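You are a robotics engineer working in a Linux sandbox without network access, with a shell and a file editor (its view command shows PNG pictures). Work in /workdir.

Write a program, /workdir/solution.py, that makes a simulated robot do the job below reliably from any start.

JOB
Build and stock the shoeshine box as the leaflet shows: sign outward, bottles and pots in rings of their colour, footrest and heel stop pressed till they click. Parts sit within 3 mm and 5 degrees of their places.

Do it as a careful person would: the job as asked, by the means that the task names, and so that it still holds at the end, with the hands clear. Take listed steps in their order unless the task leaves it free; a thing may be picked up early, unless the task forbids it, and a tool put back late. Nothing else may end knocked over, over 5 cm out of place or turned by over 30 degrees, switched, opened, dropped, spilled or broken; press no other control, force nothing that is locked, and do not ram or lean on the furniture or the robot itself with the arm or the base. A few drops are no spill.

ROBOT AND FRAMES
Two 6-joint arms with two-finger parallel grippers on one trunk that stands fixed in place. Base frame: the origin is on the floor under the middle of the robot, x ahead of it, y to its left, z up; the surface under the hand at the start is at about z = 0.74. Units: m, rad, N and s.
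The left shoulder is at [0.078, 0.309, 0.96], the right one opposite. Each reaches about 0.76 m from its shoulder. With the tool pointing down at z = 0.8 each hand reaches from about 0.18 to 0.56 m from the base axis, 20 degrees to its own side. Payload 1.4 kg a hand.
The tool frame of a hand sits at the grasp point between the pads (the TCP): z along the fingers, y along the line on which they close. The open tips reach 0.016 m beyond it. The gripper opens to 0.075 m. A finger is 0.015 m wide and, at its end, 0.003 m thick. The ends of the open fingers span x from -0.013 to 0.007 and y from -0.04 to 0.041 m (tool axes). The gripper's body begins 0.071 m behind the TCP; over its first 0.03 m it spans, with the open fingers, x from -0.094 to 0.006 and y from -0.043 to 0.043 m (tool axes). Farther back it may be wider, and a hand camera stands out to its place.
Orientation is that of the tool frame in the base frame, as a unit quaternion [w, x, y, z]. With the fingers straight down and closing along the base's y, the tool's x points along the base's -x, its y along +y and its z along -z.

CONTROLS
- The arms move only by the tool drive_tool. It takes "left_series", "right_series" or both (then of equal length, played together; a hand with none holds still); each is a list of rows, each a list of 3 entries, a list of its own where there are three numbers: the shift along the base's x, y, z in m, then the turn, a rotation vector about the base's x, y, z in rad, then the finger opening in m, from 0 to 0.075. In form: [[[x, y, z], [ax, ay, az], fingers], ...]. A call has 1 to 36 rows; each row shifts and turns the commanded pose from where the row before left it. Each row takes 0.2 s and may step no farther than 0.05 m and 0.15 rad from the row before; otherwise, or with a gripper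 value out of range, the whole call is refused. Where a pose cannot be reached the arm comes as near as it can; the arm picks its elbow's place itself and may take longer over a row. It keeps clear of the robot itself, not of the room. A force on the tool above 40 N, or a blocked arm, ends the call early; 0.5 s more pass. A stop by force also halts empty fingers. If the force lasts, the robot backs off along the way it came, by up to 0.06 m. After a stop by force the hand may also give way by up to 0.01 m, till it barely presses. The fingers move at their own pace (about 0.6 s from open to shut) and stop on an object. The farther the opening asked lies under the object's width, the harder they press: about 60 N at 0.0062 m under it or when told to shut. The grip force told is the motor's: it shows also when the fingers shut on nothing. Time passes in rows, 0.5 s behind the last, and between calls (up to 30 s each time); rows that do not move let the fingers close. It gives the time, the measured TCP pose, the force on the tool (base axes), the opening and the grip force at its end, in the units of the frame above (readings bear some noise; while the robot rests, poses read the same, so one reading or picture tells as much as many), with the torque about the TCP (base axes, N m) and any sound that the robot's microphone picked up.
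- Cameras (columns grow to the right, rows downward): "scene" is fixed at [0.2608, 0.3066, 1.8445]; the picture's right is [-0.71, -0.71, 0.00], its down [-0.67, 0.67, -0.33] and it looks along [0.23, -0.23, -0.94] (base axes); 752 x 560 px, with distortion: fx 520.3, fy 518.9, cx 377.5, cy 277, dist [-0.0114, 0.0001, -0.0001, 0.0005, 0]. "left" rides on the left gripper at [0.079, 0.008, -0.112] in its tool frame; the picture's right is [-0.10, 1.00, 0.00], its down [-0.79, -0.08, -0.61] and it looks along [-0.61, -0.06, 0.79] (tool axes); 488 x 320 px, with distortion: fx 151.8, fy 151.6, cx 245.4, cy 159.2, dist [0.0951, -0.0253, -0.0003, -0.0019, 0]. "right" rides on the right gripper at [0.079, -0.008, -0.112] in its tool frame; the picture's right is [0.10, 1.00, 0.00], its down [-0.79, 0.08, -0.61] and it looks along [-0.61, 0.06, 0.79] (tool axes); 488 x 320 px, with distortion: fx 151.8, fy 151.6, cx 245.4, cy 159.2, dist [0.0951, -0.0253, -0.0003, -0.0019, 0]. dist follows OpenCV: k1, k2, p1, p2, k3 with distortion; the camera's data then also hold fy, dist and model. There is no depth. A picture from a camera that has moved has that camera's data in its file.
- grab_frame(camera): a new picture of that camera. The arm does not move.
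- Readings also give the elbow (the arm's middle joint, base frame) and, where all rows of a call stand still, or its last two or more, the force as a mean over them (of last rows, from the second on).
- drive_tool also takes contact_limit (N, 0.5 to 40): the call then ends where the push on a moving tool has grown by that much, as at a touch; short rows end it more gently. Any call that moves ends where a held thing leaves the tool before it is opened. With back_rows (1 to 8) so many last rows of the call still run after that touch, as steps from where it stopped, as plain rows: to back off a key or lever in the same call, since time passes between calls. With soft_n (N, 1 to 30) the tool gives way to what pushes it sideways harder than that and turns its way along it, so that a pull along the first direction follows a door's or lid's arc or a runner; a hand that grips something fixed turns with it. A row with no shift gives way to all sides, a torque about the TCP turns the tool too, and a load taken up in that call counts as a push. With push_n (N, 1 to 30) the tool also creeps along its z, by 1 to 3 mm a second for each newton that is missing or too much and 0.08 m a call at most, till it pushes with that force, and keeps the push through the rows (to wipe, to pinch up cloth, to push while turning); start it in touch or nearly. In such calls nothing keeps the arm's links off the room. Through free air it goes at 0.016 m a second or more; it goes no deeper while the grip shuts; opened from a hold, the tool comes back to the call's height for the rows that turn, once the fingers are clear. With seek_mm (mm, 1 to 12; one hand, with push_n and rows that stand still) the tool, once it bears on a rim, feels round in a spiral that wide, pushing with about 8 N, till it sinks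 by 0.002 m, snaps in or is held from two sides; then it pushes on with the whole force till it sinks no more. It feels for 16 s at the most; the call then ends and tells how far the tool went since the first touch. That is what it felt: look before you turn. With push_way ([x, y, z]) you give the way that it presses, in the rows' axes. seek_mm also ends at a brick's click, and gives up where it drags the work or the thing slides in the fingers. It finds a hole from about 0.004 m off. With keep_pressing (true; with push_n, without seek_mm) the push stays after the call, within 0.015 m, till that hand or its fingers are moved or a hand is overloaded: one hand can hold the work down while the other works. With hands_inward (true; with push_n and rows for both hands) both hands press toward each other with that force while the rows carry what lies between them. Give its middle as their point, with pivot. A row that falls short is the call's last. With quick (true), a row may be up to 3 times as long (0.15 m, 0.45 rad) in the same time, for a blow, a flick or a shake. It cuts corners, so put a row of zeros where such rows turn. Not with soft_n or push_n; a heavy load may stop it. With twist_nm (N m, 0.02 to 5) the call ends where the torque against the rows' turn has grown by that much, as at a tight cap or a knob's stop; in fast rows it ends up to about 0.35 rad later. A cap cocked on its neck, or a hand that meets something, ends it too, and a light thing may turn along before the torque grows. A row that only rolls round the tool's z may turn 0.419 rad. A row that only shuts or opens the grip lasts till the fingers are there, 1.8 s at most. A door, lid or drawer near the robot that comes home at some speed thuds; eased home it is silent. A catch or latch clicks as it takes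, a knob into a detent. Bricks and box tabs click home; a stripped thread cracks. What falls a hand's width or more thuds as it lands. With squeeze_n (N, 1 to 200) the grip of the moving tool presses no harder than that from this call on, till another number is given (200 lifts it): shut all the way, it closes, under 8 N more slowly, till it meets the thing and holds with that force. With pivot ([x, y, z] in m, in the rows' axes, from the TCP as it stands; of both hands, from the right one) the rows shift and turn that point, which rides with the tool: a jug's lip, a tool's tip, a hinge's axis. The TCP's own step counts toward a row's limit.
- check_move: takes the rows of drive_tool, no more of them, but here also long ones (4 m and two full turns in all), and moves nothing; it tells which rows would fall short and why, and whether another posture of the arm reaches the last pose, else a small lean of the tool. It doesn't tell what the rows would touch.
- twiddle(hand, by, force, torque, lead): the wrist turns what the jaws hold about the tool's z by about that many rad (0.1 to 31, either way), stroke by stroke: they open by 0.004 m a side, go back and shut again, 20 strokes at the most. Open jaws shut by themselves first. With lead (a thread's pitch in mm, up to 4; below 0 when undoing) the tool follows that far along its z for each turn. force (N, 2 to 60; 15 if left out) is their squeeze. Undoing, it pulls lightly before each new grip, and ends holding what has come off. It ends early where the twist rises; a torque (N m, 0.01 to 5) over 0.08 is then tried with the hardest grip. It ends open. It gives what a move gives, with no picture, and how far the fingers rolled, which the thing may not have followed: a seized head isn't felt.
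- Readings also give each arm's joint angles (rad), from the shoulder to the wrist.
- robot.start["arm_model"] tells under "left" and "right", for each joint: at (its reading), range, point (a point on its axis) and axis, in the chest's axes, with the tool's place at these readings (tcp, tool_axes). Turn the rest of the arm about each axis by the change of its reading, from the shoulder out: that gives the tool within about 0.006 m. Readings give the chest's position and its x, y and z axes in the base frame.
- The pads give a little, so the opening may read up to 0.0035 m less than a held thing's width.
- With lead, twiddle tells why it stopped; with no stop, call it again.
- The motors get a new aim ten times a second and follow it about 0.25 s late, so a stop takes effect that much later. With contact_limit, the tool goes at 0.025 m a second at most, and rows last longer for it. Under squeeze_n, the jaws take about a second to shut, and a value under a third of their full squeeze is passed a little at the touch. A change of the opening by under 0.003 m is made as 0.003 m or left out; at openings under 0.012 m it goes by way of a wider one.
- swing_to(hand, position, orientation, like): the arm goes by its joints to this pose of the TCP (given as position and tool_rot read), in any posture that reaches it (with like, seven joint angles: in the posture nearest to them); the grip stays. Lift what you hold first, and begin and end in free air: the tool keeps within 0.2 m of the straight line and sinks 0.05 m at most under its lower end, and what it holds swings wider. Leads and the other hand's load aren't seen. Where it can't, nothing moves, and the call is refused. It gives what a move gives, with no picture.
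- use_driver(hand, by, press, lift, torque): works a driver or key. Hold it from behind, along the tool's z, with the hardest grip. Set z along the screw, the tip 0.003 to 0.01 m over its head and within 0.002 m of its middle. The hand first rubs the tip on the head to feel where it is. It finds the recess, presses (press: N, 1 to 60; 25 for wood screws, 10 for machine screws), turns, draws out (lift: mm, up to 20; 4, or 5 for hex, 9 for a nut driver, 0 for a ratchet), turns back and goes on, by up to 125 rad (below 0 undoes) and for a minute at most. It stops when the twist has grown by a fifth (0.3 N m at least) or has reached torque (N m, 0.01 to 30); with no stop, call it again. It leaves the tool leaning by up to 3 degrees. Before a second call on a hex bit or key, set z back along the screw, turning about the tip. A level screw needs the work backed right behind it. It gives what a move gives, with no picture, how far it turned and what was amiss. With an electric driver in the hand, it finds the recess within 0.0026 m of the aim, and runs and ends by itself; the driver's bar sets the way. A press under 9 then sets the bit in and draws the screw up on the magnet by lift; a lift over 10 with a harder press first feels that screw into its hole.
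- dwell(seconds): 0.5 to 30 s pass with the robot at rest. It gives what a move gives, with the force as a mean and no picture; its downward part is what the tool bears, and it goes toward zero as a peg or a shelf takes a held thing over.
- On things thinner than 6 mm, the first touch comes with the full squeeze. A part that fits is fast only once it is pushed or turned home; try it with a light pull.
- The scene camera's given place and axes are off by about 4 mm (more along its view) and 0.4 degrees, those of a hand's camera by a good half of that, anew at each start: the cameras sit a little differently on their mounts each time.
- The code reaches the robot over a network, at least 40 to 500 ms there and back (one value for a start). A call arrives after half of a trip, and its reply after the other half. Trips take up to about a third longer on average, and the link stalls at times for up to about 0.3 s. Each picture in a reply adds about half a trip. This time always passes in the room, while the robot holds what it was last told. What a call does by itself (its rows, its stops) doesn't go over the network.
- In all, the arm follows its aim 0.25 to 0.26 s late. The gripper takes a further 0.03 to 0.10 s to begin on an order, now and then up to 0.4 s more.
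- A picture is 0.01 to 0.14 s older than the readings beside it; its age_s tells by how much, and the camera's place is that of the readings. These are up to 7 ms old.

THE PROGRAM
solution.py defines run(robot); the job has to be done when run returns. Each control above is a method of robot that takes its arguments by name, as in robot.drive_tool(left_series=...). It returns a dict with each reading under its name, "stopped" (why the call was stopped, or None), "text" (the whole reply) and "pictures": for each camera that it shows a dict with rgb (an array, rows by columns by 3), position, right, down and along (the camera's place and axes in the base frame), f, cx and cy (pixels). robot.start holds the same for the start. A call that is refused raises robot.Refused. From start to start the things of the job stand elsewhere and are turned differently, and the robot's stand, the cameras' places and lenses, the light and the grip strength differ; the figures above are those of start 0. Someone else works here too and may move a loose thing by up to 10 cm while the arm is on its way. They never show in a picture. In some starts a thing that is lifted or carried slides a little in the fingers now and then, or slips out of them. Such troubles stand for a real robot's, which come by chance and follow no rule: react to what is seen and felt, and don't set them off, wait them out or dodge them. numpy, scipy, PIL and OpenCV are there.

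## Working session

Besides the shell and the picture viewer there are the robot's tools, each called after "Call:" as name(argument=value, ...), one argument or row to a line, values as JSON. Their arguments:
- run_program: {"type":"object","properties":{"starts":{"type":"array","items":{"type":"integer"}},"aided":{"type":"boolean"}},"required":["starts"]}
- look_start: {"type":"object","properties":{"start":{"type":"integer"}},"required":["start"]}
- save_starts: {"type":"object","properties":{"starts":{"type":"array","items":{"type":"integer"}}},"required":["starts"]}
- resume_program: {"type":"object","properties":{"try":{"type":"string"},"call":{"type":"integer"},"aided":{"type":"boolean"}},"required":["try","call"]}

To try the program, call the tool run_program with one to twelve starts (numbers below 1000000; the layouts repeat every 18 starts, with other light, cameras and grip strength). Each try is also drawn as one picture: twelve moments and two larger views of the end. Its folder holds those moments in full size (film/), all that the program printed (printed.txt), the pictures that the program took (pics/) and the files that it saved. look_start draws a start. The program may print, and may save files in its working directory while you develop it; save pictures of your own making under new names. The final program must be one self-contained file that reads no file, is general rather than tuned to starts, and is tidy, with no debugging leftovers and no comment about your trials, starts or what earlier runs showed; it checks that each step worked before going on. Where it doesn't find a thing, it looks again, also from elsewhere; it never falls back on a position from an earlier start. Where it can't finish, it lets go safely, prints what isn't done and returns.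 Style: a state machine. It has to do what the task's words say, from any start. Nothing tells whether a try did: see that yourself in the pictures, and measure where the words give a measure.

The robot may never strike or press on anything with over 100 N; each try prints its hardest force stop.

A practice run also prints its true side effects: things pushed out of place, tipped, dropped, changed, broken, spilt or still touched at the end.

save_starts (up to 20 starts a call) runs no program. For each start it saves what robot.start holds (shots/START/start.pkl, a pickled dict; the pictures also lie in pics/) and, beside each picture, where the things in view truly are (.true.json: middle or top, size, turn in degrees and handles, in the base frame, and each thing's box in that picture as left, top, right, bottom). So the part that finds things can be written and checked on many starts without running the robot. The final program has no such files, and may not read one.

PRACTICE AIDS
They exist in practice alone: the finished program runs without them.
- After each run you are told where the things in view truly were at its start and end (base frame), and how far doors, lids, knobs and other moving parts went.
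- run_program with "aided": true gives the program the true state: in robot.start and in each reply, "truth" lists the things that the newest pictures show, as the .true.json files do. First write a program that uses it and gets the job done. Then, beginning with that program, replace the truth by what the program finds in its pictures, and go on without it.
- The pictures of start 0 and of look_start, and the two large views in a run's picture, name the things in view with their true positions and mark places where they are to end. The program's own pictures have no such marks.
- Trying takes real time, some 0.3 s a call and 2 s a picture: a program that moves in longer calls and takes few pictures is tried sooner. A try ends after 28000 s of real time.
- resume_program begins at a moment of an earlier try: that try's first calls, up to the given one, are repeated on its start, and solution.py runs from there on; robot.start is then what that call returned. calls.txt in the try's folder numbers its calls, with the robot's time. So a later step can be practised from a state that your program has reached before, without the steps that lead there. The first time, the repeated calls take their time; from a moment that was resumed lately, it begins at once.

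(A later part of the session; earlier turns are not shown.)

```bash
cd /workdir; ls -la . src dev runs shots | head -120
```

```text
.:
total 56
drwxr-xr-x  9 agent agent 4096 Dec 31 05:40 .
drwxr-xr-x 22 root  root  4096 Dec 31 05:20 ..
drwxr-xr-x  2 agent agent 4096 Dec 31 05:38 dev
-rw-r--r--  1 agent agent  855 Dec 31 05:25 lt.py
-rw-r--r--  1 agent agent  654 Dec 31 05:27 mont.py
drwxr-xr-x  2 agent agent 4096 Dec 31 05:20 pics
drwxr-xr-x  9 agent agent 4096 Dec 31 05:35 runs
drwxr-xr-x 20 agent agent 4096 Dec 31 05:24 shots
-rw-r--r--  1 agent agent 4151 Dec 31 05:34 solution.py
drwxr-xr-x  2 agent agent 4096 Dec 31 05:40 src
drwxr-xr-x  3 agent agent 4096 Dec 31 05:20 start0
drwxr-xr-x  2 agent agent 4096 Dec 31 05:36 v

dev:
total 20032
drwxr-xr-x 2 agent agent     4096 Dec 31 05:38 .
drwxr-xr-x 9 agent agent     4096 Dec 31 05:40 ..
-rw-r--r-- 1 agent agent      790 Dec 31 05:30 a1.py
-rw-r--r-- 1 agent agent     1623 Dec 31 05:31 a2.py
-rw-r--r-- 1 agent agent      530 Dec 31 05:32 a3.py
-rw-r--r-- 1 agent agent     1901 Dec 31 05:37 a4.py
-rw-r--r-- 1 agent agent     2619 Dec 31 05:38 a5.py
-rw-r--r-- 1 agent agent     1636 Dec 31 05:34 c0.py
-rw-r--r-- 1 agent agent 20455436 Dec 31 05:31 cal.pkl
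-rw-r--r-- 1 agent agent     1081 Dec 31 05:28 e2.py
-rw-r--r-- 1 agent agent      655 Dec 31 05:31 e3.py
-rw-r--r-- 1 agent agent     1462 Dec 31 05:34 e4.py
-rw-r--r-- 1 agent agent     3392 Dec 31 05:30 f0.py
-rw-r--r-- 1 agent agent     2689 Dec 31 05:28 k0.py

runs:
total 36
drwxr-xr-x 9 agent agent 4096 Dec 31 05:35 .
drwxr-xr-x 9 agent agent 4096 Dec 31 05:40 ..
drwxr-xr-x 4 agent agent 4096 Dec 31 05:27 002_start0
drwxr-xr-x 4 agent agent 4096 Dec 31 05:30 003_start0
drwxr-xr-x 4 agent agent 4096 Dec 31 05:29 003_start13
drwxr-xr-x 4 agent agent 4096 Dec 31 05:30 003_start14
drwxr-xr-x 4 agent agent 4096 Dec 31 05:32 004_start0
drwxr-xr-x 4 agent agent 4096 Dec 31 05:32 004_start21
drwxr-xr-x 4 agent agent 4096 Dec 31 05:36 005_start0

shots:
total 80
drwxr-xr-x 20 agent agent 4096 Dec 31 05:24 .
drwxr-xr-x  9 agent agent 4096 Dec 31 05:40 ..
drwxr-xr-x  3 agent agent 4096 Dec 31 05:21 0
drwxr-xr-x  3 agent agent 4096 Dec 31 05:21 1
drwxr-xr-x  3 agent agent 4096 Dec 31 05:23 10
drwxr-xr-x  3 agent agent 4096 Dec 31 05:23 11
drwxr-xr-x  3 agent agent 4096 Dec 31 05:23 12
drwxr-xr-x  3 agent agent 4096 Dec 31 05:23 13
drwxr-xr-x  3 agent agent 4096 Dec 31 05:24 14
drwxr-xr-x  3 agent agent 4096 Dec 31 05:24 15
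drwxr-xr-x  3 agent agent 4096 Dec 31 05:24 16
drwxr-xr-x  3 agent agent 4096 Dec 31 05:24 17
drwxr-xr-x  3 agent agent 4096 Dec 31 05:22 2
drwxr-xr-x  3 agent agent 4096 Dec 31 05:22 3
drwxr-xr-x  3 agent agent 4096 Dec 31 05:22 4
drwxr-xr-x  3 agent agent 4096 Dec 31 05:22 5
drwxr-xr-x  3 agent agent 4096 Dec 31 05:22 6
drwxr-xr-x  3 agent agent 4096 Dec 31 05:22 7
drwxr-xr-x  3 agent agent 4096 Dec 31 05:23 8
drwxr-xr-x  3 agent agent 4096 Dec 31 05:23 9

src:
total 40
drwxr-xr-x 2 agent agent  4096 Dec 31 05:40 .
drwxr-xr-x 9 agent agent  4096 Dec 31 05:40 ..
-rw-r--r-- 1 agent agent  3733 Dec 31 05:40 10_geometry.py
-rw-r--r-- 1 agent agent 10884 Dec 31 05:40 20_shapes.py
-rw-r--r-- 1 agent agent 13752 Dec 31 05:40 30_vision.py
```

```bash
cd /workdir; cat src/10_geometry.py src/20_shapes.py
```

```text
"""Builds and stocks the shoeshine box.

Models of the parts are fitted to the pictures.  A Kalman filter holds the places of the
parts together with the errors of the arms and cameras, a planner picks grasps that reach
and keep clear, and a state machine takes the parts through the leaflet's steps.
"""
import itertools

import cv2
import numpy as np
from scipy.spatial import ConvexHull
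from scipy.spatial.transform import Rotation

MM = 0.001
DEG = np.pi / 180
TABLE_Z = 0.74
EX, EY, EZ = np.eye(3)


# ---------------------------------------------------------------------------- geometry

def rot(vector):
    return Rotation.from_rotvec(vector).as_matrix()


def rotvec(matrix):
    return Rotation.from_matrix(matrix).as_rotvec()


def pose(place=(0, 0, 0), turn=np.eye(3)):
    result = np.eye(4)
    result[:3, :3], result[:3, 3] = turn, place
    return result


def turned(axis, angle):
    return pose(turn=rot(axis * angle))


def shifted(poses, shift):
    result = np.array(poses)
    result[..., :3, 3] += shift
    return result


def nudged(start, twist):
    """The pose shifted by twist[:3] and turned about its own origin by twist[3:]."""
    return pose(start[:3, 3] + twist[:3], rot(twist[3:]) @ start[:3, :3])


def twist_between(start, end):
    return np.r_[end[:3, 3] - start[:3, 3], rotvec(end[:3, :3] @ start[:3, :3].T)]


def inverse(transform):
    return np.linalg.inv(transform)


def apply(poses, points):
    return points @ np.swapaxes(poses[..., :3, :3], -1, -2) + poses[..., None, :3, 3]


def norm(vectors):
    return np.linalg.norm(vectors, axis=-1)


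def unit(vectors):
    return vectors / (norm(vectors)[..., None] + 1e-12)


def dot(a, b):
    return np.sum(a * b, axis=-1)


def nearest_rotation(axes):
    left, _, right = np.linalg.svd(np.array(axes, float).T)
    return left @ right


def grid(*axes):
    return np.stack(np.meshgrid(*axes, indexing="ij"), -1).reshape(-1, len(axes))


def middles(length, step):
    count = max(1, int(round(length / step)))
    return (np.arange(count) + 0.5) / count


def compass(count, phase=0.0):
    angles = (np.arange(count) + phase) * 2 * np.pi / count
    return np.c_[np.cos(angles), np.sin(angles), np.zeros(count)]


def rectangle(half_x, half_y, x=0, y=0):
    return [(x - half_x, y - half_y), (x + half_x, y - half_y),
            (x + half_x, y + half_y), (x - half_x, y + half_y)]


class Solid:
    """A convex body."""

    def __init__(self, points):
        hull = ConvexHull(points)
        self.corners = hull.points[hull.vertices]
        self.triangles = hull.points[hull.simplices]
        self.planes = np.unique(hull.equations.round(6), axis=0)

    def hides(self, eye, points, margin):
        """Tells for each point whether the line from the eye to it passes through the body."""
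        outside = self.planes[:, :3] @ eye + self.planes[:, 3] - margin
        slope = (points - eye) @ self.planes[:, :3].T
        crossing = -outside / np.where(slope == 0, 1e-12, slope)
        enter = np.where(slope < 0, crossing, 0).max(axis=1)
        leave = np.where(slope >= 0, crossing, 1).min(axis=1)
        return np.maximum(enter, 0) < np.minimum(leave, 1)

    def skin(self, step):
        """Points that cover the surface."""
        points = [self.corners]
        for a, b, c in self.triangles:
            count = int(max(norm(b - a), norm(c - a), norm(c - b)) / step * 2) + 2
            share = grid(*[np.linspace(0, 1, count)] * 2)
            points.append(a + share[share.sum(axis=1) <= 1.001] @ np.array([b - a, c - a]))
        points = np.vstack(points)
        _, first = np.unique(np.round(points / step), axis=0, return_index=True)
        return points[np.union1d(first, np.arange(len(self.corners)))]


# ------------------------------------------------------------------------------ shapes

# Colours as logarithms relative to the table top: brightness, red/green, blue/green,
# then their spread in brightness, saturation and hue.
COLOURS = {
    "table": (0.00, 0.00, 0.00, 0.22, 0.05, 0.05),
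    "blue": (-0.50, -0.70, 0.50, 0.35, 0.25, 0.10),
    "walnut": (-0.50, 0.42, -0.28, 0.35, 0.12, 0.06),
    "birch": (0.35, 0.17, -0.33, 0.25, 0.09, 0.05),
    "oak": (-0.15, 0.28, -0.38, 0.30, 0.10, 0.06),
    "orange": (-0.10, 0.48, -0.42, 0.30, 0.14, 0.07),
    "brown": (-0.65, 0.52, -0.42, 0.35, 0.16, 0.08),
    "red": (-0.70, 1.15, 0.00, 0.35, 0.30, 0.12),
    "black": (-1.05, 0.00, 0.00, 0.30, 0.08, 0.08),
    "bristle": (-1.05, 0.15, -0.10, 0.35, 0.10, 0.08),
    "white": (0.40, 0.03, -0.04, 0.30, 0.06, 0.04),
    "label": (0.15, 0.07, -0.20, 0.35, 0.08, 0.05),
    "paper": (0.35, 0.03, -0.08, 0.20, 0.06, 0.04),
    "steel": (-0.20, 0.08, -0.08, 0.35, 0.10, 0.06),
}
COLOUR_NAMES = list(COLOURS)

EDGE = np.dtype([("point", float, 3), ("along", float, 3), ("normals", float, (2, 3)),
                 ("inward", float, 3), ("colours", int, 2), ("rounding", float),
                 ("sharp", bool)])
PATCH = np.dtype([("point", float, 3), ("normal", float, 3), ("colour", int), ("area", float)])


class Shape:
    """Convex solids with sampled edges and coloured patches.  Measures are given in mm."""

    def __init__(self, colour, step=3.0, patch=4.0):
        self.colour = COLOUR_NAMES.index(colour)
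        self.step, self.patch = step, patch
        self.solids = []
        self.edges = np.zeros(0, EDGE)
        self.patches = np.zeros(0, PATCH)

    @property
    def corners(self):
        return np.vstack([solid.corners for solid in self.solids])

    def _index(self, colour):
        return self.colour if colour is None else COLOUR_NAMES.index(colour)

    def _add_edges(self, points, along, normals, inward, colours, rounding=0.0, sharp=True):
        """Edges between two faces; inward points into the first.  Colour -1 is any other."""
        new = np.zeros(len(points), EDGE)
        new["point"], new["along"], new["inward"] = points * MM, along, inward
        new["normals"][:, 0], new["normals"][:, 1] = normals
        new["colours"], new["rounding"], new["sharp"] = colours, rounding * MM, sharp
        self.edges = np.r_[self.edges, new]

    def _add_line(self, start, end, *details):
        points = start + np.outer(middles(norm(end - start), self.step), end - start)
        self._add_edges(points, unit(end - start), *details)

    def _add_patches(self, points, normal, colour, area):
        new = np.zeros(len(points), PATCH)
        new["point"], new["normal"], new["colour"] = points * MM, normal, colour
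        new["area"] = area / max(1, len(points))
        self.patches = np.r_[self.patches, new]

    def solid(self, points):
        self.solids.append(Solid(np.array(points, float) * MM))
        return self

    def prism(self, outline, low, high, colour=None, rounding=0.0, lids=(True, True)):
        """An upright prism over a convex outline that runs counterclockwise."""
        colour = self._index(colour)
        flat = np.c_[outline, np.zeros(len(outline))]
        sides = np.roll(flat, -1, axis=0) - flat
        normals = unit(np.cross(sides, EZ))
        ends = list(itertools.compress(((low, -EZ), (high, EZ)), lids))
        for i, (corner, side, normal) in enumerate(zip(flat, sides, normals)):
            for z, up in ends:
                self._add_line(corner + z * EZ, corner + side + z * EZ,
                               (up, normal), -normal, colour, rounding)
            self._add_line(corner + low * EZ, corner + high * EZ, (normal, normals[i - 1]),
                           unit(side), colour, rounding, False)
            share = grid(middles(norm(side), self.patch), middles(high - low, self.patch))
            self._add_patches(corner + low * EZ + share @ [side, (high - low) * EZ],
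                              normal, colour, norm(side) * (high - low))
        size = np.ptp(flat, axis=0)
        cells = flat.min(axis=0) + grid(*[middles(s, self.patch) for s in size]) * size
        inside = (dot(cells[:, None] - flat, normals) < 0).all(axis=1)
        for z, up in ends:
            self._add_patches(cells[inside] + z * EZ, up, colour,
                              size[0] * size[1] * inside.mean())
        return self.solid(np.r_[flat + low * EZ, flat + high * EZ])

    def lathe(self, profile, x=0.0, lids=(True, True)):
        """A convex turned body; the profile lists (radius, height, colour from there up)."""
        centre = np.array([x, 0.0, 0.0])
        self.solid(np.vstack([centre + compass(16) * r + z * EZ for r, z, _ in profile]))
        rings = ([(0, *profile[0][1:])] * lids[0] + list(profile)
                 + [(0, *profile[-1][1:])] * lids[1])
        below = None
        for (r0, z0, colour), (r1, z1, _) in zip(rings, rings[1:]):
            colour, length = self._index(colour), np.hypot(r1 - r0, z1 - z0)
            flare, rise = (r1 - r0) / length, (z1 - z0) / length
            out = compass(48)
            facets = [compass(48, phase) * rise - flare * EZ for phase in (0.5, -0.5)]
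            for s in middles(length, self.step) if z1 - z0 > 2 else ():
                self._add_edges(centre + out * (r0 + s * (r1 - r0)) + (z0 + s * (z1 - z0)) * EZ,
                                out * flare + rise * EZ, facets, np.cross(EZ, out), colour,
                                sharp=False)
            shares = middles(length, self.patch)
            for s in shares:
                radius = r0 + s * (r1 - r0)
                out = compass(max(4, int(2 * np.pi * radius / self.patch)), s)
                self._add_patches(centre + out * radius + (z0 + s * (z1 - z0)) * EZ,
                                  out * rise - flare * EZ, colour,
                                  2 * np.pi * radius * length / len(shares))
            if below is not None:
                out = compass(max(12, int(3 * np.pi * r0 / self.step)))
                normals = (out * rise - flare * EZ, out * below[1] - below[0] * EZ)
                self._add_edges(centre + out * r0 + z0 * EZ, np.cross(EZ, out), normals,
                                out * flare + rise * EZ, (colour, below[2]),
                                sharp=colour != below[2] or dot(*normals)[0] < 0.5)
            below = (flare, rise, colour)
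        return self

    def _paint(self, covered, z, colour):
        covered = covered & (abs(self.patches["point"][:, 2] - z * MM) < 1e-6)
        if colour is None:
            self.patches = self.patches[~covered]
            return self.colour, -1
        self.patches["colour"][covered] = self._index(colour)
        return self.colour, self._index(colour)

    def disc(self, x, y, z, radius, up=1):
        """A hole or a ring on a level face."""
        centre = np.array([x, y, z], float)
        colours = self._paint(norm(self.patches["point"] / MM - centre) < radius + 1, z, None)
        out = compass(max(12, int(2 * np.pi * radius / self.step)))
        self._add_edges(centre + out * radius, np.cross(EZ, out), (up * EZ, up * EZ), out,
                        colours)
        return self

    def stripe(self, half_x, half_y, x, z, colour):
        """A rectangle of another colour on a level face."""
        offsets = abs(self.patches["point"][:, :2] / MM - (x, 0))
        colours = self._paint((offsets < (half_x, half_y)).all(axis=1), z, colour)
        corners = np.c_[rectangle(half_x, half_y, x), np.full(4, z)]
        for start, end in zip(corners, np.roll(corners, -1, axis=0)):
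            self._add_line(start, end, (EZ, EZ), unit(np.cross(end - start, EZ)), colours)
        return self


BASE_TOP, POST_TOP, DECK_TOP, ROD_TOP, ROD_X = 10, 52, 60, 142, 85
POT_WELLS = {"black": (-62, 44), "red": (0, 44), "brown": (62, 44)}
BOTTLE_WELLS = {"brown": (-82, -46), "black": (-36, -46), "white": (10, -46)}
DAUBER_WELLS = [(54, -46), (92, -46)]
RECESS_DEPTH, HEEL_HOLE_X, PIN_LENGTH = 4, -42, 12


def frame_shape():
    shape = Shape("walnut", 4, 10).prism(rectangle(132, 84), 0, BASE_TOP, rounding=1)
    for x, y in itertools.product((-118, 118), (-70, 70)):
        shape.prism(rectangle(12, 12, x, y), BASE_TOP, POST_TOP, lids=(False, True))
    for x in (-ROD_X, ROD_X):
        shape.lathe([(4, BASE_TOP, "steel"), (4, ROD_TOP - 1.5, "steel"),
                     (2.5, ROD_TOP, "steel")], x, lids=(False, True))
    return shape


def panel_shape(length):
    return Shape("blue", 3, 7).prism(rectangle(length / 2, 3), 0, 42, rounding=1)


def deck_shape():
    shape = Shape("birch", 4, 9).prism(rectangle(132, 84), 0, 8)
    for wells, radius in ((POT_WELLS.values(), 25.8), (BOTTLE_WELLS.values(), 20.8),
                          (DAUBER_WELLS, 13.3), ([(-ROD_X, 0), (ROD_X, 0)], 4.6)):
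        for x, y in wells:
            shape.disc(x, y, 8, radius)
    return shape


def pot_shape(colour):
    return Shape(colour, 3, 5).lathe([(18.5, 0, None), (20, 1.5, None), (20, 10, "label"),
                                      (20, 38, None), (20, 73, None), (19, 74, None)])


def bottle_shape(colour):
    shape = Shape(colour, 3, 5)
    shape.lathe([(13.5, 0, None), (15, 1.5, None), (15, 16, "label"), (15, 44, None),
                 (15, 70, None), (11, 76, None)], lids=(True, False))
    return shape.lathe([(11, 76, None), (11, 94, None), (10, 95, None)], lids=(False, True))


def dauber_shape():
    shape = Shape("birch", 3, 4)
    shape.lathe([(11, 0, "bristle"), (12.5, 1.5, "bristle"), (12.5, 14, None),
                 (12.5, 58, None), (7, 67, None)], lids=(True, False))
    return shape.lathe([(7, 67, None), (8.5, 90, None), (6, 96, None)], lids=(False, True))


def pillar_shape():
    shape = Shape("blue", 3, 4).lathe([(12, 0, None), (12, 70, None)])
    return shape.disc(0, 0, 70, 4.6).disc(0, 0, 0, 4.6, up=-1)


def brush_shape():
    shape = Shape("orange", 3, 5).prism(rectangle(50, 15.5), 14, 30, rounding=3)
    return shape.prism(rectangle(48, 14), 0, 14, "bristle", lids=(True, False))


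def footrest_shape():
    side = [(-115, 12), (-100, 22), (47, 27), (92, 22), (115, 7)]
    outline = [(x, -y) for x, y in side] + side[::-1]
    shape = Shape("walnut", 4, 5).prism(outline, 0, 18).disc(HEEL_HOLE_X, 0, 18, 4.3)
    for x in range(0, 85, 12):
        shape.stripe(3, 18, x, 18, "black")
    return shape


def heel_stop_shape():
    shape = Shape("black", 1.5, 3)
    shape.prism(rectangle(6, 20), PIN_LENGTH, PIN_LENGTH + 12, rounding=2)
    return shape.lathe([(2.5, 0, None), (4, 1.5, None), (4, PIN_LENGTH, None)],
                       lids=(True, False))


def block_shape():
    return Shape("oak", 3, 4).prism(rectangle(25, 19), 0, 14).disc(0, 0, 14, 4.6)


def leaflet_shape():
    return Shape("paper", 10, 16).prism(rectangle(210, 150, 0, 150), -1, 0)
```

```bash
cd /workdir; cat src/30_vision.py; cat dev/k0.py dev/c0.py
```

```text
# ------------------------------------------------------------------------------ vision

def sample(image, pixels, mode=cv2.INTER_LINEAR):
    return cv2.remap(image, np.ascontiguousarray(pixels, np.float32), None, mode,
                     borderMode=cv2.BORDER_REPLICATE)


class Outline:
    """The edges of a shape that show from one eye point, in the shape's own frame."""

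    def __init__(self, shape, eye):
        edges = shape.edges
        facing = dot(edges["normals"], (eye - edges["point"])[:, None]) > 0
        rim = facing[:, 0] != facing[:, 1]
        shows = rim | (facing[:, 0] & edges["sharp"])
        edges, rim, first = edges[shows], rim[shows], facing[shows, 0]
        sight = unit(eye - edges["point"])
        bisector = unit(edges["normals"].sum(axis=1))
        out = unit(np.cross(edges["along"], sight))
        out *= np.sign(dot(out, np.where(rim[:, None], bisector, -edges["inward"])))[:, None]
        inset = bisector / dot(bisector, edges["normals"][:, 0])[:, None]
        bulge = np.where(rim[:, None], out, bisector) - inset
        self.point = edges["point"] + edges["rounding"][:, None] * bulge
        self.along, self.out, self.rim = edges["along"], out, rim
        self.inner = np.where(first, edges["colours"][:, 0], edges["colours"][:, 1])
        self.outer = np.where(rim, -1, edges["colours"][:, 1])

    def keep(self, chosen):
        for name, values in vars(self).items():
            setattr(self, name, values[chosen])


class Fit:
    """A pose found from edges, with its information matrix and the share of edges found."""

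    def __init__(self, place, information=np.zeros((6, 6)), pull=np.zeros(6), support=0.0,
                 count=0):
        self.pose, self.information, self.pull = place, information, pull
        self.support, self.count = support, count


class View:
    """One picture, with the means to compare shapes with it."""

    def __init__(self, picture, camera):
        self.camera = camera
        self.pose = camera.pose
        self.rgb = picture["rgb"].astype(np.float32)
        self.size = np.array(self.rgb.shape[1::-1])
        self.focal = np.array([picture["f"], picture.get("fy", picture["f"])])
        self.centre = np.array([picture["cx"], picture["cy"]])
        self.distortion = np.array(picture.get("dist", np.zeros(5)), float)
        self.widest = 1.1 * (self._rays(grid(*zip((0, 0), self.size)))[:, :2] ** 2).sum(1).max()
        self.features = None
        self.likeness = {}

    def _rays(self, pixels):
        ideal = ((np.array(pixels, float) - self.centre) / self.focal).reshape(-1, 1, 2)
        flat = cv2.undistortPoints(ideal, np.eye(3), self.distortion).reshape(-1, 2)
        return np.c_[flat, np.ones(len(flat))]

    def on_level(self, pixels, z):
        """Where the rays of these pixels come down on the level z."""
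        rays = self._rays(pixels) @ self.pose[:3, :3].T
        return self.pose[:3, 3] + rays * (z - self.pose[2, 3]) / np.minimum(rays[:, 2:], -1e-3)

    def project(self, points):
        local = (points - self.pose[:3, 3]) @ self.pose[:3, :3]
        flat = local[..., :2] / np.maximum(local[..., 2:], 1e-3)
        square = dot(flat, flat)
        near = flat * np.sqrt(self.widest / np.maximum(square, self.widest))[..., None]
        x, y, square = near[..., 0], near[..., 1], np.minimum(square, self.widest)
        k1, k2, p1, p2, k3 = self.distortion
        gain = 1 + square * (k1 + square * (k2 + square * k3))
        skew = np.stack([2 * p1 * x * y + p2 * (square + 2 * x * x),
                         2 * p2 * x * y + p1 * (square + 2 * y * y)], -1)
        return (flat * gain[..., None] + skew) * self.focal + self.centre

    def contains(self, pixels, border=2):
        return ((pixels >= border) & (pixels <= self.size - 1 - border)).all(axis=-1)

    def at(self, image, pixels):
        index = np.clip(np.rint(pixels), 0, self.size - 1).astype(int)
        return image[index[..., 1], index[..., 0]]

    def pixel_size(self, point):
        return norm(point - self.pose[:3, 3]) / self.focal[0]

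    def eye(self, place):
        return (self.pose[:3, 3] - place[:3, 3]) @ place[:3, :3]

    def cover(self, bodies, grow=0):
        """The mask of the pixels that these (solids, pose) pairs cover."""
        mask = np.zeros(self.rgb.shape[:2], np.uint8)
        for solids, place in bodies:
            for solid in solids:
                corners = apply(place, np.r_[solid.corners, solid.triangles.mean(axis=1)])
                corners = corners[(corners - self.pose[:3, 3]) @ self.pose[:3, 2] > 0.01]
                if len(corners) > 2:
                    pixels = np.rint(self.project(corners)).astype(np.int32)
                    cv2.fillConvexPoly(mask, cv2.convexHull(pixels), 1)
        return cv2.dilate(mask, np.ones((2 * grow + 1,) * 2, np.uint8)) > 0

    def balance(self, bare_table):
        """Takes brightness and colour cast from the pixels that show the table top."""
        logs = np.log(cv2.GaussianBlur(self.rgb, (0, 0), 0.6) + 12)
        greys = self.at(logs, bare_table)
        grey = np.median(greys, axis=0)
        for _ in range(3):
            off = greys - grey
            distance = norm(off - 0.8 * off.mean(axis=1, keepdims=True))
            grey = np.median(greys[distance <= np.quantile(distance, 0.6)], axis=0)
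        red, green, blue = np.moveaxis(logs - grey, 2, 0)
        self.features = ((red + green + blue) / 3, red - green, blue - green)
        self.likeness = {}

    def _density(self, colour):
        bright, red, blue, *spreads = COLOURS[COLOUR_NAMES[colour]]
        hue = np.arctan2(blue, red)
        cos, sin = float(np.cos(hue)), float(np.sin(hue))
        redder, bluer = self.features[1] - red, self.features[2] - blue
        offsets = (self.features[0] - bright, redder * cos + bluer * sin,
                   bluer * cos - redder * sin)
        square = sum((offset / spread) ** 2 for offset, spread in zip(offsets, spreads))
        return np.exp(-0.5 * np.minimum(square, 80)) / float(np.prod(spreads))

    def like(self, colour):
        """For each pixel, how much it looks like this colour, from 0 to 1."""
        if colour not in self.likeness:
            own = self._density(colour)
            self.likeness[colour] = own / (own + 3 + (self._density(0) if colour else 0))
        return self.likeness[colour]

    def _like_at(self, colours, pixels):
        result = np.zeros(pixels.shape[:2], np.float32)
        for colour in np.unique(colours[colours >= 0]):
            result[colours == colour] = sample(self.like(colour), pixels[colours == colour])
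        return result

    def shows(self, points, shape, place, others):
        """Which of the shape's points are in the picture and not hidden."""
        world = apply(place, points)
        seen = self.contains(self.project(world)) & (world[:, 2] > TABLE_Z - 0.01)
        world = world + 3 * MM * unit(self.pose[:3, 3] - world)
        for solids, body_pose in [(shape.solids, place), *others]:
            margin = -1.3 * MM if solids is shape.solids else 0.8 * MM
            eye, local = self.eye(body_pose), apply(inverse(body_pose), world)
            for solid in solids:
                seen[seen] = ~solid.hides(eye, local[seen], margin)
        return seen

    def _template(self, shape, place, others=None, most=130):
        """Pixels on the shape and just outside it, with their colours and weights."""
        eye = self.eye(place)
        patches = shape.patches
        weights = patches["area"] * dot(patches["normal"], unit(eye - patches["point"]))
        facing = weights > 0.15 * patches["area"]
        patches, weights = patches[facing], weights[facing]
        outline = Outline(shape, eye)
        outline.keep(outline.rim)
        halo = outline.point + outline.out * (2.2 * self.pixel_size(place[:3, 3]) + 0.5 * MM)
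        if others is None:
            inner = np.unique((np.arange(most) * 0.618 % 1 * len(patches)).astype(int))
            outer = np.arange(0, len(halo), 1 + 2 * len(halo) // most)
            total = weights[inner].sum()
        else:
            inner = self.shows(patches["point"], shape, place, others)
            outer = self.shows(halo, shape, place, others)
            total = weights.sum()
        beyond = eye + 3 * (halo[outer] - eye)
        free = ~np.any([solid.hides(eye, beyond, 0) for solid in shape.solids], axis=0)
        return (self.project(apply(place, patches["point"][inner])), patches["colour"][inner],
                weights[inner] / total, self.project(apply(place, halo[outer][free])),
                outline.inner[outer][free])

    def match(self, shape, place, others):
        """How well the colours fit on the shape and around it, and how much of it shows."""
        inner, colours, weights, halo, halo_colours = self._template(shape, place, others)
        if not len(inner):
            return 0.0, 0.0, 0.0
        fill = self._like_at(colours, inner[:, None])[:, 0] @ weights / weights.sum()
        spill = self._like_at(halo_colours, halo[:, None]).mean() if len(halo) else 0.0
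        return fill, spill, weights.sum()

    def scan(self, shape, place, shifts, taken):
        """The best score and pose among these shifts.  Taken pixels count as undecided."""
        inner, colours, weights, halo, halo_colours = self._template(shape, place)
        middle = apply(place, shape.corners).mean(axis=0)
        moves = self.project(middle + shifts) - self.project(middle)
        values = []
        for pixels, names, undecided in ((inner, colours, 0.3), (halo, halo_colours, 0.15)):
            pixels = pixels[:, None] + moves
            open_to_see = self.contains(pixels, 0) & ~self.at(taken, pixels)
            values.append(np.where(open_to_see, self._like_at(names, pixels), undecided))
        scores = weights @ values[0] - 0.7 * values[1].sum(axis=0) / max(1, len(halo))
        best = np.argmax(scores - 1e-3 * norm(shifts))
        return scores[best], shifted(place, shifts[best])

    def climb(self, shape, place, step, angle, taken, axes=np.eye(3)):
        """Improves a pose by shifts along the first two axes and turns about the third."""
        score = 0.0
        for scale in (1.0, 0.5, 0.25):
            shifts = grid(*[np.arange(-2, 3) * step * scale] * 2) @ axes[:2]
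            starts = [nudged(place, np.r_[0, 0, 0, axes[2] * turn * scale])
                      for turn in np.unique([0, -angle, angle])]
            score, place = max((self.scan(shape, start, shifts, taken) for start in starts),
                               key=lambda found: found[0])
        return score, place

    def _find_edges(self, outline, place, reach):
        """Looks across each model edge for the picture's edge with fitting colours."""
        pixels, ahead, beside = (self.project(apply(place, outline.point + 1e-4 * way))
                                 for way in (0, outline.along, outline.out))
        across = unit(ahead - pixels)[:, ::-1] * (1, -1)
        across *= np.sign(dot(across, beside - pixels))[:, None]
        steps = np.arange(-reach - 2, reach + 2.01, 0.5)
        line = pixels[:, None] + across[:, None] * steps[:, None]
        values = sample(self.rgb, line, cv2.INTER_CUBIC)
        change = values[:, 4:-2] - values[:, 2:-4] + 0.5 * (values[:, 5:-1] - values[:, 1:-5])
        strength = norm(change)
        before, peak, after = strength[:, :-2], strength[:, 1:-1], strength[:, 2:]
        inner = self._like_at(outline.inner, line)
        outer = np.where(outline.outer[:, None] < 0, 1 - 0.7 * inner,
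                         self._like_at(outline.outer, line))
        fitting = (0.15 + 0.85 * inner[:, :-8]) * (0.15 + 0.85 * outer[:, 8:])
        steps = steps[4:-4]
        quality = peak / (peak + 30) * fitting * ((peak >= before) & (peak > after) & (peak > 9))
        rows = np.arange(len(pixels))
        best = np.argmax(quality * np.exp(-0.5 * (steps / reach) ** 2), axis=1)
        a, b, c = before[rows, best], peak[rows, best], after[rows, best]
        offsets = steps[best] + np.clip(0.25 * (a - c) / np.minimum(a - 2 * b + c, -1e-6), -1, 1)
        return pixels + across * offsets[:, None], across, quality[rows, best]

    def fit(self, shape, start, others, expected, covariance, reaches=(4, 3, 2, 1.5)):
        """Fits the shape's edges to the picture, given what is known of its pose."""
        place = start
        prior = np.linalg.inv(covariance)
        for reach in reaches:
            outline = Outline(shape, self.eye(place))
            outline.keep(self.shows(outline.point, shape, place, others))
            if len(outline.point) < 12:
                return Fit(start)
            found, across, quality = self._find_edges(outline, place, reach)
            crease = outline.inner == outline.outer
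            trust = np.minimum(1, quality / 0.3) * np.where(crease, 0.3, 1) / 0.6 ** 2
            for _ in range(3):
                points = apply(place, outline.point)
                pixels = self.project(points)
                miss = dot(found - pixels, across)
                slope = dot(self.project(points + 1e-5 * np.eye(3)[:, None]) - pixels,
                            across).T / 1e-5
                slope = np.c_[slope, np.cross(points - place[:3, 3], slope)]
                weights = trust / (1 + (miss / (0.4 * reach)) ** 2) ** 2
                information = slope.T @ (slope * weights[:, None])
                pull = slope.T @ (weights * miss) + information @ twist_between(expected, place)
                place = nudged(expected, np.linalg.solve(information + prior, pull))
        good = ((abs(miss) < 0.8) & (quality > 0.06))[~crease]
        return Fit(place, information, pull, good.sum() / max(1, len(good)), good.sum())
import numpy as np, time, pickle
from scipy.spatial.transform import Rotation as Rot
def q2R(q): return Rot.from_quat([q[1],q[2],q[3],q[0]]).as_matrix()
def rv(w): return Rot.from_rotvec(w).as_matrix()
def lg(R): return Rot.from_matrix(R).as_rotvec()
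def T_(R,p):
    T=np.eye(4);T[:3,:3]=R;T[:3,3]=p;return T
DOWN=np.diag([-1.,1,-1])
def ori(yaw=0,pitch=0,roll=0): return Rot.from_euler('z',yaw,degrees=True).as_matrix()@Rot.from_euler('y',-pitch,degrees=True).as_matrix()@Rot.from_euler('z',roll,degrees=True).as_matrix()@DOWN
J=[0,1,3,4,5,6]
class Kin:
    def __init__(s,start,h):
        m=start['arm_model'][h]; c=np.array(start['chest position'])
        s.at=np.array(m['at'])[J]; s.rng=np.array(m['range'])[J]; s.P=np.array(m['point'])[J]+c
        s.A=np.array(m['axis'])[J]; s.A/=np.linalg.norm(s.A,axis=1)[:,None]
        U,_,V=np.linalg.svd(np.array(m['tool_axes']).T)
        s.T0=T_(U@V,np.array(m['tcp'])+c)
    def fk(s,q,full=False):
        T=np.eye(4);P=[];A=[]
        for i in range(6):
            P.append(T[:3,:3]@s.P[i]+T[:3,3]);A.append(T[:3,:3]@s.A[i])
            R=rv(s.A[i]*(q[i]-s.at[i])); T=T@T_(R,s.P[i]-R@s.P[i])
        T=T@s.T0
        return (T,np.array(P),np.array(A)) if full else T
    def ik(s,T,q=None):
        q=(s.at if q is None else np.array(q)).copy()
        for it in range(60):
            F,P,A=s.fk(q,True); e=np.r_[T[:3,3]-F[:3,3],0.2*lg(T[:3,:3]@F[:3,:3].T)]
            if np.linalg.norm(e)<1e-7: break
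            Jm=np.vstack([np.cross(A,F[:3,3]-P).T,0.2*A.T])
            d=np.linalg.solve(Jm.T@Jm+1e-6*np.eye(6),Jm.T@e); q=np.clip(q+d*min(1,0.3/abs(d).max()),s.rng[:,0],s.rng[:,1])
        return q,np.linalg.norm(e)
class Dev:
    def __init__(s,robot):
        s.r=robot; st=robot.start; s.log=[('start',st)]
        s.cmd={h:T_(q2R(st[h+'_tool_rot']),st[h+'_position']) for h in('left','right')}
        s.g={h:0.075 for h in s.cmd}; s.k={h:Kin(st,h) for h in s.cmd}; s.last=st
    def go(s,h,p,R,g=None,step=0.04,hold=0,**kw):
        T0=s.cmd[h]; d=np.array(p)-T0[:3,3]; w=lg(R@T0[:3,:3].T)
        if g is not None: s.g[h]=g
        n=int(max(1,np.ceil(np.linalg.norm(d)/step),np.ceil(np.linalg.norm(w)/0.14)))
        r=s.r.drive_tool(**{h+'_series':[[list(d/n),list(w/n),s.g[h]]]*n+[[[0,0,0],[0,0,0],s.g[h]]]*hold},**kw)
        s.cmd[h]=T_(R,p); s.log.append(('go',h,s.cmd[h].copy(),r)); s.last=r
        if r['stopped']:
            print('STOP',h,p,r['stopped']); s.cmd[h]=T_(q2R(r[h+'_tool_rot']),r[h+'_position'])
        return r
    def pic(s,c):
        r=s.r.grab_frame(camera=c); s.log.append(('pic',c,r['pictures'][c],s.last,r.get('truth'))); return r
    def save(s): pickle.dump(s.log,open('log.pkl','wb'))
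import numpy as np, cv2, pickle
from k0 import *
from scipy.ndimage import map_coordinates
def camT(p):
    R=np.array([p['right'],p['down'],p['along']]).T; U,_,V=np.linalg.svd(R); return T_(U@V,p['position'])
def proj(p,Tc,X):
    Y=(X-Tc[:3,3])@Tc[:3,:3]; z=np.maximum(Y[...,2],1e-3); x=Y[...,0]/z;y=Y[...,1]/z
    k1,k2,p1,p2,k3=p['dist']; r2=x*x+y*y; rc=np.minimum(r2,3.6); g=1+k1*rc+k2*rc*rc
    return np.stack([p['f']*(x*g+2*p1*x*y+p2*(r2+2*x*x))+p['cx'],p['fy']*(y*g+p1*(r2+2*y*y)+2*p2*x*y)+p['cy']],-1)
def ap(T,X): return X@T[:3,:3].T+T[:3,3]
def ortho(p,Tc,To,z,hx,hy,res):
    xs=np.arange(-hx,hx,res);ys=np.arange(hy,-hy,-res); X=np.stack([*np.meshgrid(xs,ys),np.full((len(ys),len(xs)),z)],-1)
    u=proj(p,Tc,ap(To,X)).astype(np.float32); return cv2.remap(p['rgb'],u[...,0],u[...,1],cv2.INTER_CUBIC)
def pose(x,y,z,yaw): return T_(rv([0,0,np.radians(yaw)]),[x,y,z])
def load(r): return pickle.load(open(f'/workdir/runs/{r}/log.pkl','rb'))
def wr(n,im): cv2.imwrite(f'/workdir/v/{n}.png',np.ascontiguousarray(im[...,::-1]))
def tile(ims,cols):
    h=max(i.shape[0] for i in ims);w=max(i.shape[1] for i in ims);rows=(len(ims)+cols-1)//cols
    M=np.zeros((rows*h,cols*w,3),np.uint8)
    for k,i in enumerate(ims): M[k//cols*h:k//cols*h+i.shape[0],k%cols*w:k%cols*w+i.shape[1]]=i
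    return M
def ray(p,Tc,u):
    K=np.array([[p['f'],0,p['cx']],[0,p['fy'],p['cy']],[0,0,1]])
    x=cv2.undistortPointsIter(np.array(u,float).reshape(-1,1,2),K,np.array(p['dist']),None,None,(3,50,1e-9)).reshape(-1,2)
    return np.c_[x,np.ones(len(x))]@Tc[:3,:3].T
def back(p,Tc,u,z):
    d=ray(p,Tc,u); return Tc[:3,3]+d*((z-Tc[2,3])/d[:,2:])
```

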